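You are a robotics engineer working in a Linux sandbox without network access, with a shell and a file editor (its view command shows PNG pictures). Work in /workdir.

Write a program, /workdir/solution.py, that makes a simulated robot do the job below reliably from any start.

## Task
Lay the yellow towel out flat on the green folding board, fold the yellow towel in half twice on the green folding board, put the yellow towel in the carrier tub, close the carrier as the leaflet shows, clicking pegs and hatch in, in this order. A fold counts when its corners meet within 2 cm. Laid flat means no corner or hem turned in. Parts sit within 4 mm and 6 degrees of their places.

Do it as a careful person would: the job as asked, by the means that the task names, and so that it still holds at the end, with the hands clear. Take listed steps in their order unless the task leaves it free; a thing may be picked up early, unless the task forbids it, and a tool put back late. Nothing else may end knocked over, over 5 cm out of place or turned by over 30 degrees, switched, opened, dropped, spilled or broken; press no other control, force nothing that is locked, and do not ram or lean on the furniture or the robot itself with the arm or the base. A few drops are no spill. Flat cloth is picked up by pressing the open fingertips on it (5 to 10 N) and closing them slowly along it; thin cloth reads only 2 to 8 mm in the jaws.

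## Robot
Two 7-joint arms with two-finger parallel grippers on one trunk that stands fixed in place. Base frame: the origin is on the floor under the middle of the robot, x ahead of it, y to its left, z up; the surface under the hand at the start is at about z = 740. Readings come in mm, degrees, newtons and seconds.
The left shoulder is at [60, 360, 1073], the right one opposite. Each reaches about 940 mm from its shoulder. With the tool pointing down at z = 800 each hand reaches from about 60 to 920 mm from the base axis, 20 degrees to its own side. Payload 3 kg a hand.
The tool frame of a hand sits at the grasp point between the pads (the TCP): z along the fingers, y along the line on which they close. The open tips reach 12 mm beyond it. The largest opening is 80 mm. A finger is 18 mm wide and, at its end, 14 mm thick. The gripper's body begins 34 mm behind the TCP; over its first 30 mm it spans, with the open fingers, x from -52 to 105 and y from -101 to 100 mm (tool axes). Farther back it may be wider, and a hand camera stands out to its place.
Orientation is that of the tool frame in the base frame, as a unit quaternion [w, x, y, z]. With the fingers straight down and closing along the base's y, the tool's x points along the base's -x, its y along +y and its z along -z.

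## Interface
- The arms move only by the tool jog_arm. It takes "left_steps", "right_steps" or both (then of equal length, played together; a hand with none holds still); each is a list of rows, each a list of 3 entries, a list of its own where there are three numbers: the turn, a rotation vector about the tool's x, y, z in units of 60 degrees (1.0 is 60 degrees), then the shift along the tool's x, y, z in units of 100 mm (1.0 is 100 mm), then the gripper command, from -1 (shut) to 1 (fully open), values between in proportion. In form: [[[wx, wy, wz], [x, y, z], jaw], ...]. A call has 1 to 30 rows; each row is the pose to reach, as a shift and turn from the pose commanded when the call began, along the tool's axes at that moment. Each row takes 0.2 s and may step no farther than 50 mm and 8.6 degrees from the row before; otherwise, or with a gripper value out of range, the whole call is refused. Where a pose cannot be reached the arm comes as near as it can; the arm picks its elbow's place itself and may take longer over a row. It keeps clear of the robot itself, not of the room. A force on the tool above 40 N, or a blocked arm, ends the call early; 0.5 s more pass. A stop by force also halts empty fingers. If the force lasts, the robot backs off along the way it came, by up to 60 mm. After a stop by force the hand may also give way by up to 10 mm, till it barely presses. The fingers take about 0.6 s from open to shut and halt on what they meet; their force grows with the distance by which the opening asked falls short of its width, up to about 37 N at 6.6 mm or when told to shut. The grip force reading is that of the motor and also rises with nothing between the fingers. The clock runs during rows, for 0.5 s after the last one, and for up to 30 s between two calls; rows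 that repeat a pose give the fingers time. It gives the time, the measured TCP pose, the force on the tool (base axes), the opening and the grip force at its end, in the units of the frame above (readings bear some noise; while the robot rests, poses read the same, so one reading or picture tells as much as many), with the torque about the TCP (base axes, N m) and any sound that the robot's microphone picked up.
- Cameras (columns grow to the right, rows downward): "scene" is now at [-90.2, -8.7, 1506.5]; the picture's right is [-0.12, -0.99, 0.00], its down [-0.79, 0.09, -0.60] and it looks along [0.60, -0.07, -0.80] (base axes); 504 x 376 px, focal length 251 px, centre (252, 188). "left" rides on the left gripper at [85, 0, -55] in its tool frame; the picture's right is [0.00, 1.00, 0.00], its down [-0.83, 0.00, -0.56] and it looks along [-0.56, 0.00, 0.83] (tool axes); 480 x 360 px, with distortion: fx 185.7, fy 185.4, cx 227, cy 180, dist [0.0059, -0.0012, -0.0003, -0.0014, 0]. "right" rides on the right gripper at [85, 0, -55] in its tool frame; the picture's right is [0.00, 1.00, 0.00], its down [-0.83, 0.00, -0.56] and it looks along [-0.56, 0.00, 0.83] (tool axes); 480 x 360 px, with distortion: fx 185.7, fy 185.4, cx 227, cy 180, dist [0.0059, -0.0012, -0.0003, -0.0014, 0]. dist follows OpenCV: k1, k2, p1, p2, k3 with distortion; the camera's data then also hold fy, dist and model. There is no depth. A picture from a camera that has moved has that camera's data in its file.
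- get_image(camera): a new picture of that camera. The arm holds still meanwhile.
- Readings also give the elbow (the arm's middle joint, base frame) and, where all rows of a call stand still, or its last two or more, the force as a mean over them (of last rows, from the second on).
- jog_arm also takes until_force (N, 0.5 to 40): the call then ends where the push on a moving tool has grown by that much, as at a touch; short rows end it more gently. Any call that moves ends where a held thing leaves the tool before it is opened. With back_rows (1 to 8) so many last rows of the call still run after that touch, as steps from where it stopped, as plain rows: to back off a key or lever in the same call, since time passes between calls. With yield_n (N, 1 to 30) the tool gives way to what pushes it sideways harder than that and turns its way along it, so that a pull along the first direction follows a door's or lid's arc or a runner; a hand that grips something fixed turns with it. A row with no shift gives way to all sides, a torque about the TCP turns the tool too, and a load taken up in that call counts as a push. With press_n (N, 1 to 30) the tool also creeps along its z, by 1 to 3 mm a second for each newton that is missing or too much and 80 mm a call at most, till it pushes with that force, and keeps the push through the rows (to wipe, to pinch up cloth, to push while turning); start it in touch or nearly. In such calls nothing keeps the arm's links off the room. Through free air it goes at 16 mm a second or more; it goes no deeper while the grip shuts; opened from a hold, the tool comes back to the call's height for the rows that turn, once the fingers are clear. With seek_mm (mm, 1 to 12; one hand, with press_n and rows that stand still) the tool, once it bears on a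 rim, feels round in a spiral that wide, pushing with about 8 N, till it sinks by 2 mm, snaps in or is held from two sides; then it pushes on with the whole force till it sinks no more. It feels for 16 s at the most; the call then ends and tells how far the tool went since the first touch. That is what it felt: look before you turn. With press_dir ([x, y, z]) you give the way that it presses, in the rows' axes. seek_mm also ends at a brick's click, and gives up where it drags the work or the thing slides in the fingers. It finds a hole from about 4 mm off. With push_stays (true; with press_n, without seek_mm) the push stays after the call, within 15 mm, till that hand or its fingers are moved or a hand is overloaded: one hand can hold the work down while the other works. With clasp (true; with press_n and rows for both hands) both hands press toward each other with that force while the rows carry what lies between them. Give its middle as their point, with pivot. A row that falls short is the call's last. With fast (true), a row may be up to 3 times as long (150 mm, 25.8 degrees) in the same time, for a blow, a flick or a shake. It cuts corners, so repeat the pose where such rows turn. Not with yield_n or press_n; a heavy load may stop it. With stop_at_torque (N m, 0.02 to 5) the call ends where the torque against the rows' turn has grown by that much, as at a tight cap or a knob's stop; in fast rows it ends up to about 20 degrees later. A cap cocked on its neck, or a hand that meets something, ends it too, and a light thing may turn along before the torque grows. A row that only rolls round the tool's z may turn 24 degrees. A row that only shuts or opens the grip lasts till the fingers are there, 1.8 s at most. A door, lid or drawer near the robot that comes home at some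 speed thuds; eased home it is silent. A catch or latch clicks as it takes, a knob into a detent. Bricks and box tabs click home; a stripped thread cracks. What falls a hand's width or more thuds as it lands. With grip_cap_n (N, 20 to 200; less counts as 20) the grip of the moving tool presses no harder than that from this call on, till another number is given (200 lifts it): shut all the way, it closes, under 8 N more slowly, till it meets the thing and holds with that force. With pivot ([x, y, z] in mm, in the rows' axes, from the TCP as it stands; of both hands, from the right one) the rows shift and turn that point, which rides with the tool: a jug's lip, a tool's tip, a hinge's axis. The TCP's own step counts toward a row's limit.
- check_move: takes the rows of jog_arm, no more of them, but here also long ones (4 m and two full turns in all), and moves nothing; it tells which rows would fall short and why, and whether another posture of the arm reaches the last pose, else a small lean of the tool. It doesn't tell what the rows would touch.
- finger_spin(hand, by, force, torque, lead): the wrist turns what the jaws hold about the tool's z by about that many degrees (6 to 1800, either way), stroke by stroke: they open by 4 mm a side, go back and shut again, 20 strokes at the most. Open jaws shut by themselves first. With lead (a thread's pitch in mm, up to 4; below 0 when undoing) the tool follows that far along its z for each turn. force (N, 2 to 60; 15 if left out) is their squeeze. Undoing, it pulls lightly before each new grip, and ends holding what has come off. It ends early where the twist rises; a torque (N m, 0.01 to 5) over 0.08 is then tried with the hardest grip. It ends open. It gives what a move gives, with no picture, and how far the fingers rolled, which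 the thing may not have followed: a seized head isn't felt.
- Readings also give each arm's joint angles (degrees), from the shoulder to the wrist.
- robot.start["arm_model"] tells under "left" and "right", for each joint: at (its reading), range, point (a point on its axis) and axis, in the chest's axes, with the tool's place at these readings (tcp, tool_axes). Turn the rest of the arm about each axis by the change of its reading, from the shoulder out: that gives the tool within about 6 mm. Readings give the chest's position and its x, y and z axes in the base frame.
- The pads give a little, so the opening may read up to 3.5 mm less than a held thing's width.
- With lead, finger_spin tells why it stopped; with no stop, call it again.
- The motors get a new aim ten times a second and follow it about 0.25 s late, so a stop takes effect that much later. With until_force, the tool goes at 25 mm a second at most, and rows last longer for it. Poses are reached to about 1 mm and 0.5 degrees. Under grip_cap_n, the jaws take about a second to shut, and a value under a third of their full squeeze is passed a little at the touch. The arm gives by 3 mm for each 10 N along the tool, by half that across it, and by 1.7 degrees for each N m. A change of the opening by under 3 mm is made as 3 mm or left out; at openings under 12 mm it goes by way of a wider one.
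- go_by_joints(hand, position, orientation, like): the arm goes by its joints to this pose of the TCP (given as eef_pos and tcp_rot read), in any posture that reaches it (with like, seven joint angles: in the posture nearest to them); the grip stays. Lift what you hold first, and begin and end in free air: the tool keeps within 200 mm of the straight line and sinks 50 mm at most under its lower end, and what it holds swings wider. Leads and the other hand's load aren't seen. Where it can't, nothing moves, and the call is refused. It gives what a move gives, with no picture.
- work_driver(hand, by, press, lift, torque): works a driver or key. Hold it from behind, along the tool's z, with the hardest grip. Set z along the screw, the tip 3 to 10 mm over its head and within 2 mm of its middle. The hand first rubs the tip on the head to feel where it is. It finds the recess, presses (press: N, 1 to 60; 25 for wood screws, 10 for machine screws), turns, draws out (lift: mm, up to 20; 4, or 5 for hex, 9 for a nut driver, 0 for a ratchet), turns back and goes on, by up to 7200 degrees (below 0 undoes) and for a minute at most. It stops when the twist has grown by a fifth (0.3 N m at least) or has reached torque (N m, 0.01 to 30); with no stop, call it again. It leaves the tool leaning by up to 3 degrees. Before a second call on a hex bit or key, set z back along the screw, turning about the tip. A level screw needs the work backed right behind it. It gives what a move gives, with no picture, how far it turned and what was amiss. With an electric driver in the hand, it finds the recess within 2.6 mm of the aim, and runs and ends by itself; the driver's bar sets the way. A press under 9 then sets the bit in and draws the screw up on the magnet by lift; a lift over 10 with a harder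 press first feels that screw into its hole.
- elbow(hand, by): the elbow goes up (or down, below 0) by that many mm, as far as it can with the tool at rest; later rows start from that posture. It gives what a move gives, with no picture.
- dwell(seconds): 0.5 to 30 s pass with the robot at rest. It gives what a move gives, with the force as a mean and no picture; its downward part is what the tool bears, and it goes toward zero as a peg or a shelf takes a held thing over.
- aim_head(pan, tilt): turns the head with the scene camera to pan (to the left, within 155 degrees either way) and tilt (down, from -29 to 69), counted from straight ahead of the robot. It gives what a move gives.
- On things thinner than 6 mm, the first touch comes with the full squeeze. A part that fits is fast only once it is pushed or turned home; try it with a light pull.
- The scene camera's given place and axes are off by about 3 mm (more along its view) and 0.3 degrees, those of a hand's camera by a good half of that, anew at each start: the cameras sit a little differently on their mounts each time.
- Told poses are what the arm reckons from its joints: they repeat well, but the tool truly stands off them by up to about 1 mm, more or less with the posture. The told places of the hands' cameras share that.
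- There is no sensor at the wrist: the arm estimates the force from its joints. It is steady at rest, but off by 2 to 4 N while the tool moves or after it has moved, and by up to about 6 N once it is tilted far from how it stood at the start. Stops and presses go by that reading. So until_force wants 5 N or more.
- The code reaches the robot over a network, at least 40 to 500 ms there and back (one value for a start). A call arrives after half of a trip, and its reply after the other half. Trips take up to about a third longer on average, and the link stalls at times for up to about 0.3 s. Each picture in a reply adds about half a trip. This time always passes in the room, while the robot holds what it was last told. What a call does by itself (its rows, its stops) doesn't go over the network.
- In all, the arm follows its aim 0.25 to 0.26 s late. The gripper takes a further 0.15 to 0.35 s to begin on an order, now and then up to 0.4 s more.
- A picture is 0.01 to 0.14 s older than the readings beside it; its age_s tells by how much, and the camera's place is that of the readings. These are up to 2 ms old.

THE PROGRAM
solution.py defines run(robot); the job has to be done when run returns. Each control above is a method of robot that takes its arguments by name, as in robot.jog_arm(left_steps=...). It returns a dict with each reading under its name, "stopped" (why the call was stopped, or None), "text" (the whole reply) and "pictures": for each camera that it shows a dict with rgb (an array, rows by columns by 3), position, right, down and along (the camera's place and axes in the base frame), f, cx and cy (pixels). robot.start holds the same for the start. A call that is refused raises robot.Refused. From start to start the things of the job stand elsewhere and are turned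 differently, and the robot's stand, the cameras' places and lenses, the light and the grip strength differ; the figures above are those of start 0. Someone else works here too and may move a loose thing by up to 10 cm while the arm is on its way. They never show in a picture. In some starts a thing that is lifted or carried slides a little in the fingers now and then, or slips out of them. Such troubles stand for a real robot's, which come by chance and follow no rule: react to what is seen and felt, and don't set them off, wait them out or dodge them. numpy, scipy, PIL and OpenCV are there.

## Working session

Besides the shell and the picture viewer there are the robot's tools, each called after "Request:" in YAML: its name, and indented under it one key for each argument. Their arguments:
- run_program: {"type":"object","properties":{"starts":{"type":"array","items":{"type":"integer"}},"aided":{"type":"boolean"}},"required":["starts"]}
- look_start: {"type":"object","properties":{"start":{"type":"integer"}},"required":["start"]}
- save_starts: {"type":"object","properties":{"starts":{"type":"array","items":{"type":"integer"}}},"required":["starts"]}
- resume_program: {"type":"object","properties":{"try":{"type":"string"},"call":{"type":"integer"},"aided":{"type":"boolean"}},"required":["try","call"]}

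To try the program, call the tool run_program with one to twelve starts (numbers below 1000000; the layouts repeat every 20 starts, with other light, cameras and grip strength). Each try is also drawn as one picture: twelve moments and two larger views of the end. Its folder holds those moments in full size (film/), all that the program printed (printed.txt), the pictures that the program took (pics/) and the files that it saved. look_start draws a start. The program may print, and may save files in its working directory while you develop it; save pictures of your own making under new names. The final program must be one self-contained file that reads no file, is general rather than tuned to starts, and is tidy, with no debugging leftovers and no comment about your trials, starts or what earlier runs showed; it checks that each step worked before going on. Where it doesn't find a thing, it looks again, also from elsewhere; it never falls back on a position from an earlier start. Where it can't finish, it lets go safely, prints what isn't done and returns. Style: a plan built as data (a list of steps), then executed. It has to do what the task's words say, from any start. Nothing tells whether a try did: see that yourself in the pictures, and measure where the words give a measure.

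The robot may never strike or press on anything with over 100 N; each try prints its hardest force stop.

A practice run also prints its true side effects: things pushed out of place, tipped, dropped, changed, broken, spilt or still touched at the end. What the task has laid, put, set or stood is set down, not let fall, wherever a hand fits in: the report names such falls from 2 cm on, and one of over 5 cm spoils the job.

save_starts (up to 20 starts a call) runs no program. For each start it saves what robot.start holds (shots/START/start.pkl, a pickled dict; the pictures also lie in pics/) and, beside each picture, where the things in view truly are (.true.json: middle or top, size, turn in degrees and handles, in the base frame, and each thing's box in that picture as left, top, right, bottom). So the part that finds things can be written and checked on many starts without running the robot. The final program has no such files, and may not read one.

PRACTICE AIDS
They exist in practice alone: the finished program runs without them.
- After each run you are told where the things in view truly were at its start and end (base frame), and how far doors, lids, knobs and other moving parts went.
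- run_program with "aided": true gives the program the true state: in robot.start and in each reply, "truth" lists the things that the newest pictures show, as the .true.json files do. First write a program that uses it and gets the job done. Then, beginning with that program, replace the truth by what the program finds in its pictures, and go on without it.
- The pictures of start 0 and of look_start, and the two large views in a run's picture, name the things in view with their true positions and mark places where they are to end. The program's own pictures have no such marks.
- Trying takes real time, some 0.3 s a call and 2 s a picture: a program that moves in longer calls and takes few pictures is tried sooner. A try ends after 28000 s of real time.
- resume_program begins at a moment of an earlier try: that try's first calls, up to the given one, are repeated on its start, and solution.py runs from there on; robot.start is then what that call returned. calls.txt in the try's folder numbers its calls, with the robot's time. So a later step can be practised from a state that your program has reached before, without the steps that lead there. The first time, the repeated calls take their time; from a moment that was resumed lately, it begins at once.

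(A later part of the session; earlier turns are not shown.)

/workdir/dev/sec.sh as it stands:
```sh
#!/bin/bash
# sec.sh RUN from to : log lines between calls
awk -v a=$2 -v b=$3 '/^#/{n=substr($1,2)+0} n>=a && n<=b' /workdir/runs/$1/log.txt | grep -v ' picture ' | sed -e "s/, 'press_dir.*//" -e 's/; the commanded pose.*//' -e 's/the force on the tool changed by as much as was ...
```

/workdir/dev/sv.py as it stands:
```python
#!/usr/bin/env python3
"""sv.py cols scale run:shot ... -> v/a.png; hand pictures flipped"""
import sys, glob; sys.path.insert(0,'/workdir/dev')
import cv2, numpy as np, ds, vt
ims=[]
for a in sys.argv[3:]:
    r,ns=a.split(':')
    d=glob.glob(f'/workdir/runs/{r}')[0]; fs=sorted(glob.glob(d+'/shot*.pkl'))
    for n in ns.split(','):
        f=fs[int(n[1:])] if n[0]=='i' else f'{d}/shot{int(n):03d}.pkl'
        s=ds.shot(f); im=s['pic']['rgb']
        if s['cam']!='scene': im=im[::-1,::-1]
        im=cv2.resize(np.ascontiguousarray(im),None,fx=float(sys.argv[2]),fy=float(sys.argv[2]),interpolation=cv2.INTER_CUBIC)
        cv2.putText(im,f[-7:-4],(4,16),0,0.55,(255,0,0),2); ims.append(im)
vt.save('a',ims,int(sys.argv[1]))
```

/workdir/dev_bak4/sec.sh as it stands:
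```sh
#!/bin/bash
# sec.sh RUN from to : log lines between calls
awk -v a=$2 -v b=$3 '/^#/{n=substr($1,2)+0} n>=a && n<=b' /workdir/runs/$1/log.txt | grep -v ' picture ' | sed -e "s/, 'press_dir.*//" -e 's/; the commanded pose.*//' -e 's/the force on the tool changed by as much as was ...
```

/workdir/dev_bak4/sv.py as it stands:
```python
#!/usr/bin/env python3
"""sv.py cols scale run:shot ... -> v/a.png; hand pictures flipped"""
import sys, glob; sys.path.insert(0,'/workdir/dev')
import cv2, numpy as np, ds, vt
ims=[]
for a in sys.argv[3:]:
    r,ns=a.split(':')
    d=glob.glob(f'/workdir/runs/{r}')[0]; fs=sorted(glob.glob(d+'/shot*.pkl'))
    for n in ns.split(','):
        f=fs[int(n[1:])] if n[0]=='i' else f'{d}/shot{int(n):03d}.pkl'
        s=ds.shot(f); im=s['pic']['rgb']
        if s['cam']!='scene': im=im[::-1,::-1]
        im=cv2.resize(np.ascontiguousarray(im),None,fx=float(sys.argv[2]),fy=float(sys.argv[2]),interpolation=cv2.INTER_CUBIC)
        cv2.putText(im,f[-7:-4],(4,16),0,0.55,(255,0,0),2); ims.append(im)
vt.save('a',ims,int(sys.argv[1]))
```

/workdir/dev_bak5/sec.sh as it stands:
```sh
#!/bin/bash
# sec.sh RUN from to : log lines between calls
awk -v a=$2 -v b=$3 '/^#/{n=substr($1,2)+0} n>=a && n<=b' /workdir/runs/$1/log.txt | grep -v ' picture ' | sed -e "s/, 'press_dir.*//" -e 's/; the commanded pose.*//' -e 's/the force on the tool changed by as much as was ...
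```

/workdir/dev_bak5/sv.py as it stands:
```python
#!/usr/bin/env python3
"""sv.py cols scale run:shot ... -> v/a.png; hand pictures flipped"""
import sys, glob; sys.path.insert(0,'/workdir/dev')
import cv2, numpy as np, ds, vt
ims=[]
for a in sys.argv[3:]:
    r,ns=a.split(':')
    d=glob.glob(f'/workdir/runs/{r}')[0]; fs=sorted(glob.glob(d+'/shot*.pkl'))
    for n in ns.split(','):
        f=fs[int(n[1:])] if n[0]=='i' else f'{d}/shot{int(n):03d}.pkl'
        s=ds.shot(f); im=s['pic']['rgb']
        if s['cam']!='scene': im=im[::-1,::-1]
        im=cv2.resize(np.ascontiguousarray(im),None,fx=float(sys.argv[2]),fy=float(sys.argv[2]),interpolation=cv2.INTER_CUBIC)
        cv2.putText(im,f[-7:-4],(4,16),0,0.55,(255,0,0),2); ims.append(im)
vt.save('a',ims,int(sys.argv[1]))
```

```bash
cd /workdir/dev; grep -E '^(==|LAYERS|   TRUE|TROUBLE|SHAPE|FLAP|PULL|CORNER|#[0-9]+ picture)' ../runs/049_start109/log.txt | awk '/fold the towel in half [0-9]/{f=1} /set the cover/{exit} f' | cut -c1-150 | head -70
```

```text
== fold the towel in half 66
== bring the corners of the first fold together 82
#91 picture right
SHAPE [[418,151],[433,-201],[570,-207],[550,159]] len [352,137,367,133] blunt [1.3,1.6,1.1,1.1] hid 0.0 area 49.9
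   TRUE2 B [[428,141],[457,-215]] T-B [[-11,7],[-25,12]]
LAYERS [419.6,143.6] 0.0 9.0 [432.,-199.3] 0.0 7.0
#109 picture right
SHAPE [[430,160],[436,-197],[570,-206],[557,160]] len [356,134,366,128] blunt [1.2,1.6,1.1,1.3] hid 0.0 area 49.1
   TRUE2 B [[431,142],[459,-211]] T-B [[-2,12],[-23,13]]
LAYERS [431.5,150.4] 0.0 9.8 [434.9,-195.1] 0.0 6.6
#126 picture right
SHAPE [[431,164],[436,-196],[570,-206],[558,160]] len [359,134,366,127] blunt [1.2,1.6,1.1,1.3] hid 0.0 area 49.0
   TRUE2 B [[431,142],[458,-208]] T-B [[-1,17],[-22,11]]
LAYERS [432.3,154.] 0.0 9.9 [433.8,-193.1] 0.0 6.6
#143 picture right
SHAPE [[432,168],[435,-190],[570,-206],[558,160]] len [358,136,366,126] blunt [1.2,1.8,1.1,1.5] hid 0.0 area 49.0
   TRUE2 B [[431,142],[458,-208]] T-B [[1,22],[-24,16]]
LAYERS [433.6,158.5] 0.0 10.0 [432.4,-186.8] 0.0 7.8
#160 picture right
SHAPE [[434,170],[437,-189],[569,-206],[557,161]] len [360,134,368,124] blunt [1.3,2.,1.1,1.5] hid 0.0 area 48.9
   TRUE2 B [[431,143],[458,-208]] T-B [[2,24],[-24,18]]
LAYERS [434.4,160.9] 0.0 10.1 [431.8,-184.] 0.0 8.5
#177 picture right
SHAPE [[435,172],[440,-190],[569,-207],[558,162]] len [362,130,369,123] blunt [1.2,2.1,1.1,1.5] hid 0.0 area 48.9
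   TRUE2 B [[431,143],[458,-208]] T-B [[3,26],[-25,21]]
LAYERS [435.8,162.3] 0.0 9.8 [432.2,-182.3] 0.0 8.6
TROUBLE Trouble('the corners of the first fold do not meet') 
== lay the towel out flat on the board 189
#196 picture right
SHAPE [[437,174],[437,-190],[569,-207],[559,164]] len [364,133,371,123] blunt [1.3,2.,1.,1.5] hid 0.0 area 49.9
   TRUE2 B [[431,143],[458,-208]] T-B [[5,28],[-26,23]]
FLAP [539.8,-141.3,759.7] [311.1,-216.9,759.7]
#214 picture right
SHAPE [[436,95],[330,-245],[458,-236],[533,16]] len [356,128,263,125] blunt [1.8,1.5,2.6,1.8] hid 11.8 area 40.9
   TRUE2 B [[441,91],[457,-210]] T-B [[-1,3],[-38,3]]
#216 picture right
SHAPE [[438,98],[326,-241],[451,-238],[537,20]] len [356,125,272,126] blunt [1.8,2.4,3.2,1.5] hid 0.0 area 42.5
   TRUE2 B [[441,91],[457,-210]] T-B [[-1,3],[-38,3]]
FLAP [372.,-200.5,759.7] [583.2,-222.7,759.7]
#234 picture right
SHAPE [[420,58],[424,-239],[574,-272],[536,23]] len [297,154,297,121] blunt [1.2,2.4,1.,2.6] hid 7.5 area 39.3
   TRUE2 B [[423,51],[530,-243]] T-B [[-3,4],[-104,19]]
#236 picture right
SHAPE [[419,59],[424,-240],[573,-272],[531,24]] len [299,153,298,118] blunt [1.1,2.5,1.1,3.] hid 0.0 area 38.9
   TRUE2 B [[423,51],[530,-243]] T-B [[-3,4],[-104,19]]
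FLAP [420.5,30.1,759.7] [667.1,-11.,759.7]
#249 picture right
SHAPE [[459,49],[412,-214],[567,-270],[689,-14]] len [267,166,284,238] blunt [2.7,1.4,1.9,1.1] hid 0.9 area 44.5
   TRUE1 [[673,-23],[411,-212],[528,-239],[447,45]] z 784.0 793.0 49.0
FLAP [490.4,-8.6,759.7] [467.6,118.4,759.7]
#267 picture right
SHAPE [[457,50],[412,-214],[567,-271],[675,-21]] len [267,165,272,229] blunt [2.6,1.4,1.7,1.4] hid 0.0 area 43.9
   TRUE1 [[678,-23],[411,-212],[529,-239],[447,45]] z 756.0 793.0 50.0
FLAP [488.2,-16.2,759.7] [463.2,127.1,759.7]
#285 picture right
SHAPE [[436,125],[406,-156],[563,-174],[617,67]] len [283,159,246,190] blunt [1.2,1.2,1.6,3.1] hid 0.0 area 40.4
   TRUE1 [[638,6],[406,-156],[526,-154],[444,73]] z 743.0 798.0 45.0
FLAP [556.6,15.,759.7] [692.2,96.7,759.7]
#303 picture right
SHAPE [[459,136],[516,-171],[567,-169],[676,106]] len [312,51,296,219] blunt [1.,1.2,1.4,2.1] hid 3.2 area 42.1
   TRUE1 [[658,25],[518,-104],[540,-159],[457,89]] z 768.0 789.0 46.0
#305 picture right
SHAPE [[457,134],[514,-171],[565,-168],[673,105]] len [310,51,294,218] blunt [1.,1.1,1.5,2.4] hid 0.0 area 41.9
   TRUE1 [[658,25],[518,-104],[540,-159],[457,89]] z 768.0 789.0 46.0
FLAP [646.6,78.1,759.7] [714.5,123.2,759.7]
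#323 picture right
SHAPE [[504,157],[533,-139],[585,-128],[697,130]] len [297,53,281,195] blunt [1.5,1.,2.7,2.6] hid 0.0 area 39.2
   TRUE1 [[693,58],[545,-65],[558,-128],[496,113]] z 771.0 790.0 44.0
FLAP [655.7,84.2,759.7] [746.9,5.3,759.7]
TROUBLE Trouble('there is no room to work at [665.  76. 820.]') 
```

```bash
cd /workdir/dev; grep -E '^(==|   TRUE|SHAPE|FLAP|PULL|CORNER|#[0-9]+ picture)' ../runs/049_start109/log.txt | awk '/lay the towel/{f=1} /bring the corners/{exit} f' | cut -c1-150; sh sec.sh 049_start109 66 110 150 | grep -v '^    |' | grep -E 'jog' | head -40;  python3 sv.py 2 1.5 $(grep -E '^#[0-9]+ picture' ../runs/049_start109/log.txt | sed 's/#\([0-9]*\).*/\1/' | awk '$1<=66' | tail -1 | sed 's/^/049_start109:/') 049_start109:91 049_start109:109 049_start109:177
```

```text
== lay the towel out flat on the board 9
#11 picture right
SHAPE [[306,16],[313,-191],[580,-185],[554,115]] len [208,267,302,267] blunt [2.8,1.1,1.5,1.2] hid 0.0 area 71.4
   TRUE1 [[393,-24],[312,-191],[570,-188],[553,116]] z 764.0 794.0 77.0
FLAP [394.7,-27.4,759.7] [296.1,117.9,759.7]
#24 picture right
SHAPE [[297,115],[313,-191],[576,-190],[554,115]] len [306,263,305,257] blunt [1.,1.1,1.4,1.3] hid 0.0 area 79.3
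   TRUE1 [[299,111],[313,-191],[570,-188],[553,116]] z 767.0 794.0 86.0
#35 picture right
SHAPE [[295,115],[313,-191],[576,-189],[554,116]] len [307,263,306,259] blunt [1.1,1.1,1.3,1.2] hid 0.0 area 79.3
   TRUE1 [[296,113],[313,-191],[570,-188],[553,116]] z 764.0 794.0 87.0
PULL 1 [-17.1,-49.3,0.]
#50 picture right
SHAPE [[296,115],[303,-219],[554,-241],[554,113]] len [334,252,354,259] blunt [1.1,1.2,1.2,1.2] hid 0.0 area 89.2
   TRUE1 [[296,113],[301,-217],[554,-239],[553,114]] z 764.0 782.0 98.0
CORNER 1 1 22.0
#66 picture right
SHAPE [[296,114],[305,-240],[555,-242],[554,112]] len [355,250,354,259] blunt [1.1,1.1,1.1,1.2] hid 0.0 area 90.3
   TRUE1 [[296,112],[304,-240],[555,-240],[553,114]] z 764.0 764.0 100.0
== fold the towel in half 66
#67 t154 jog l [159.8,959.7,1079.9] F [4,0,0] op 43.9 g 0 J [-73,10,-8,104,2,66,-2]  
#70 t161 jog l [425.5,84.7,816.6] F [1,1,1] op 43.9 g 0 J [24,15,11,145,-9,20,-47]  
#71 t163 jog r [475.1,-62.6,970.4] F [-2,1,3] op 43.9 g 0 J [38,9,-6,120,12,66,26]  
#74 t170 jog r [428.5,-212.7,815.7] F [-1,-2,3] op 43.9 g 0 J [-69,61,78,149,-83,59,-16]  
#75 t172 jog l [426.,84.1,776.3] F [0,1,0] op 43.9 g 0 J [27,22,8,143,-12,15,-44]  
#75 t172 jog r [429.7,-213.,776.] F [-2,0,1] op 43.9 g 0 J [-65,63,70,146,-90,57,-13]  
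#76 t174 jog l [426.5,84.,771.7] F [0,0,7] op 43.9 g 0 J [27,23,8,143,-13,14,-43]  {'press_n': 7}
#76 t174 jog r [429.9,-212.8,772.6] F [2,-1,6] op 43.9 g 0 J [-64,63,70,146,-90,57,-13]  {'press_n': 7}
#77 t177 jog l [426.6,83.5,772.1] F [1,0,3] op 14.9 g 1 J [27,23,8,143,-12,14,-44]  {'press_n': 7}
#77 t177 jog r [431.1,-212.5,773.1] F [-2,0,5] op 14.9 g 1 J [-64,63,70,146,-90,57,-13]  {'press_n': 7}
#78 t181 jog l [426.8,83.5,771.3] F [-1,-2,8] op 3.6 g 41 J [26,23,8,143,-13,14,-44]  {'press_n': 7}
#78 t181 jog r [429.5,-212.4,772.1] F [-1,-1,5] op 4.0 g 41 J [-64,63,70,146,-90,57,-13]  {'press_n': 7}
#79 t188 jog l [535.6,125.4,783.4] F [0,-1,2] op 3.6 g 41 J [18,28,7,130,-9,23,-56]  
#79 t188 jog r [540.7,-176.2,784.6] F [-4,0,4] op 4.0 g 41 J [-50,65,68,126,-80,58,-22]  
#80 t188 jog l [540.1,125.7,777.5] F [-1,-1,5] op 4.0 g 41 J [18,29,7,129,-10,22,-57]  
#80 t188 jog r [545.5,-175.9,779.5] F [-5,3,9] op 4.0 g 41 J [-49,65,68,125,-80,58,-22]  
#81 t192 jog l [539.7,126.,778.] F [2,0,0] op 35.6 g 0 J [18,29,7,129,-10,23,-57]  
#81 t192 jog r [544.7,-176.5,781.] F [-2,0,0] op 36.0 g 0 J [-50,65,68,125,-80,58,-22]  
#82 t194 jog l [540.,126.,845.8] F [1,0,-2] op 35.6 g 0 J [16,20,10,130,-7,30,-59]  
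#82 t194 jog r [545.,-176.7,846.3] F [0,0,2] op 36.0 g 0 J [-54,61,76,128,-73,62,-25]  
#83 t195 jog l [539.7,125.8,914.] F [0,1,-1] op 35.6 g 0 J [14,11,12,130,-4,39,-61]  
#86 t201 jog r [545.2,-177.3,846.4] F [-2,1,2] op 79.9 g 0 J [-54,61,76,128,-73,62,-25]  
#87 t202 jog r [545.8,-176.9,948.6] F [-3,0,1] op 79.9 g 0 J [-61,56,90,127,-62,70,-29]  
#90 t208 jog r [524.9,-25.3,905.] F [-2,1,3] op 79.9 g 0 J [38,24,-5,108,13,63,25]  
#92 t210 jog l [159.8,959.8,1080.4] F [1,-1,-1] op 15.8 g 0 J [-74,10,-7,104,1,66,-2]  
#95 t217 jog l [450.8,119.4,820.5] F [1,0,-1] op 15.8 g 0 J [19,15,11,145,-8,21,-49]  
#96 t219 jog r [524.8,-25.4,905.] F [-3,0,2] op 16.5 g 0 J [38,24,-5,109,13,63,25]  
#98 t223 jog r [460.7,-171.3,820.8] F [-2,-3,2] op 16.5 g 0 J [22,13,3,148,-2,19,-67]  
#99 t224 jog l [452.,119.6,779.4] F [1,-2,1] op 15.8 g 0 J [21,22,8,143,-12,16,-47]  
#99 t224 jog r [460.4,-171.6,779.5] F [-1,-1,2] op 16.5 g 0 J [23,20,2,147,-3,13,-66]  
#100 t226 jog l [451.9,119.8,775.9] F [-1,0,5] op 15.8 g 0 J [21,23,8,143,-12,15,-46]  {'press_n': 6}
#100 t226 jog r [460.9,-171.4,775.7] F [-2,0,5] op 16.5 g 0 J [23,21,2,146,-3,13,-66]  {'press_n': 6}
#101 t228 jog l [466.3,125.4,775.4] F [-4,-3,5] op 15.8 g 0 J [19,24,8,141,-12,16,-48]  {'press_n': 6}
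#101 t228 jog r [466.2,-165.5,775.4] F [-4,-4,4] op 16.2 g 0 J [23,22,2,145,-3,14,-65]  {'press_n': 6}
#102 t230 jog l [468.,126.2,818.6] F [2,0,-1] op 15.8 g 0 J [17,16,12,143,-9,22,-51]  
#102 t230 jog r [467.5,-164.8,819.7] F [-1,-1,-1] op 16.5 g 0 J [22,14,3,146,-2,20,-66]  
#103 t231 jog l [467.,126.3,920.4] F [1,-1,-1] op 15.8 g 0 J [14,1,15,143,0,36,-57]  
#106 t237 jog r [467.7,-165.1,819.7] F [-1,-1,2] op 79.9 g 0 J [22,14,3,146,-2,20,-66]  
#107 t239 jog r [467.2,-165.2,921.7] F [0,-1,-1] op 79.9 g 0 J [21,-2,5,146,0,36,-68]  
```

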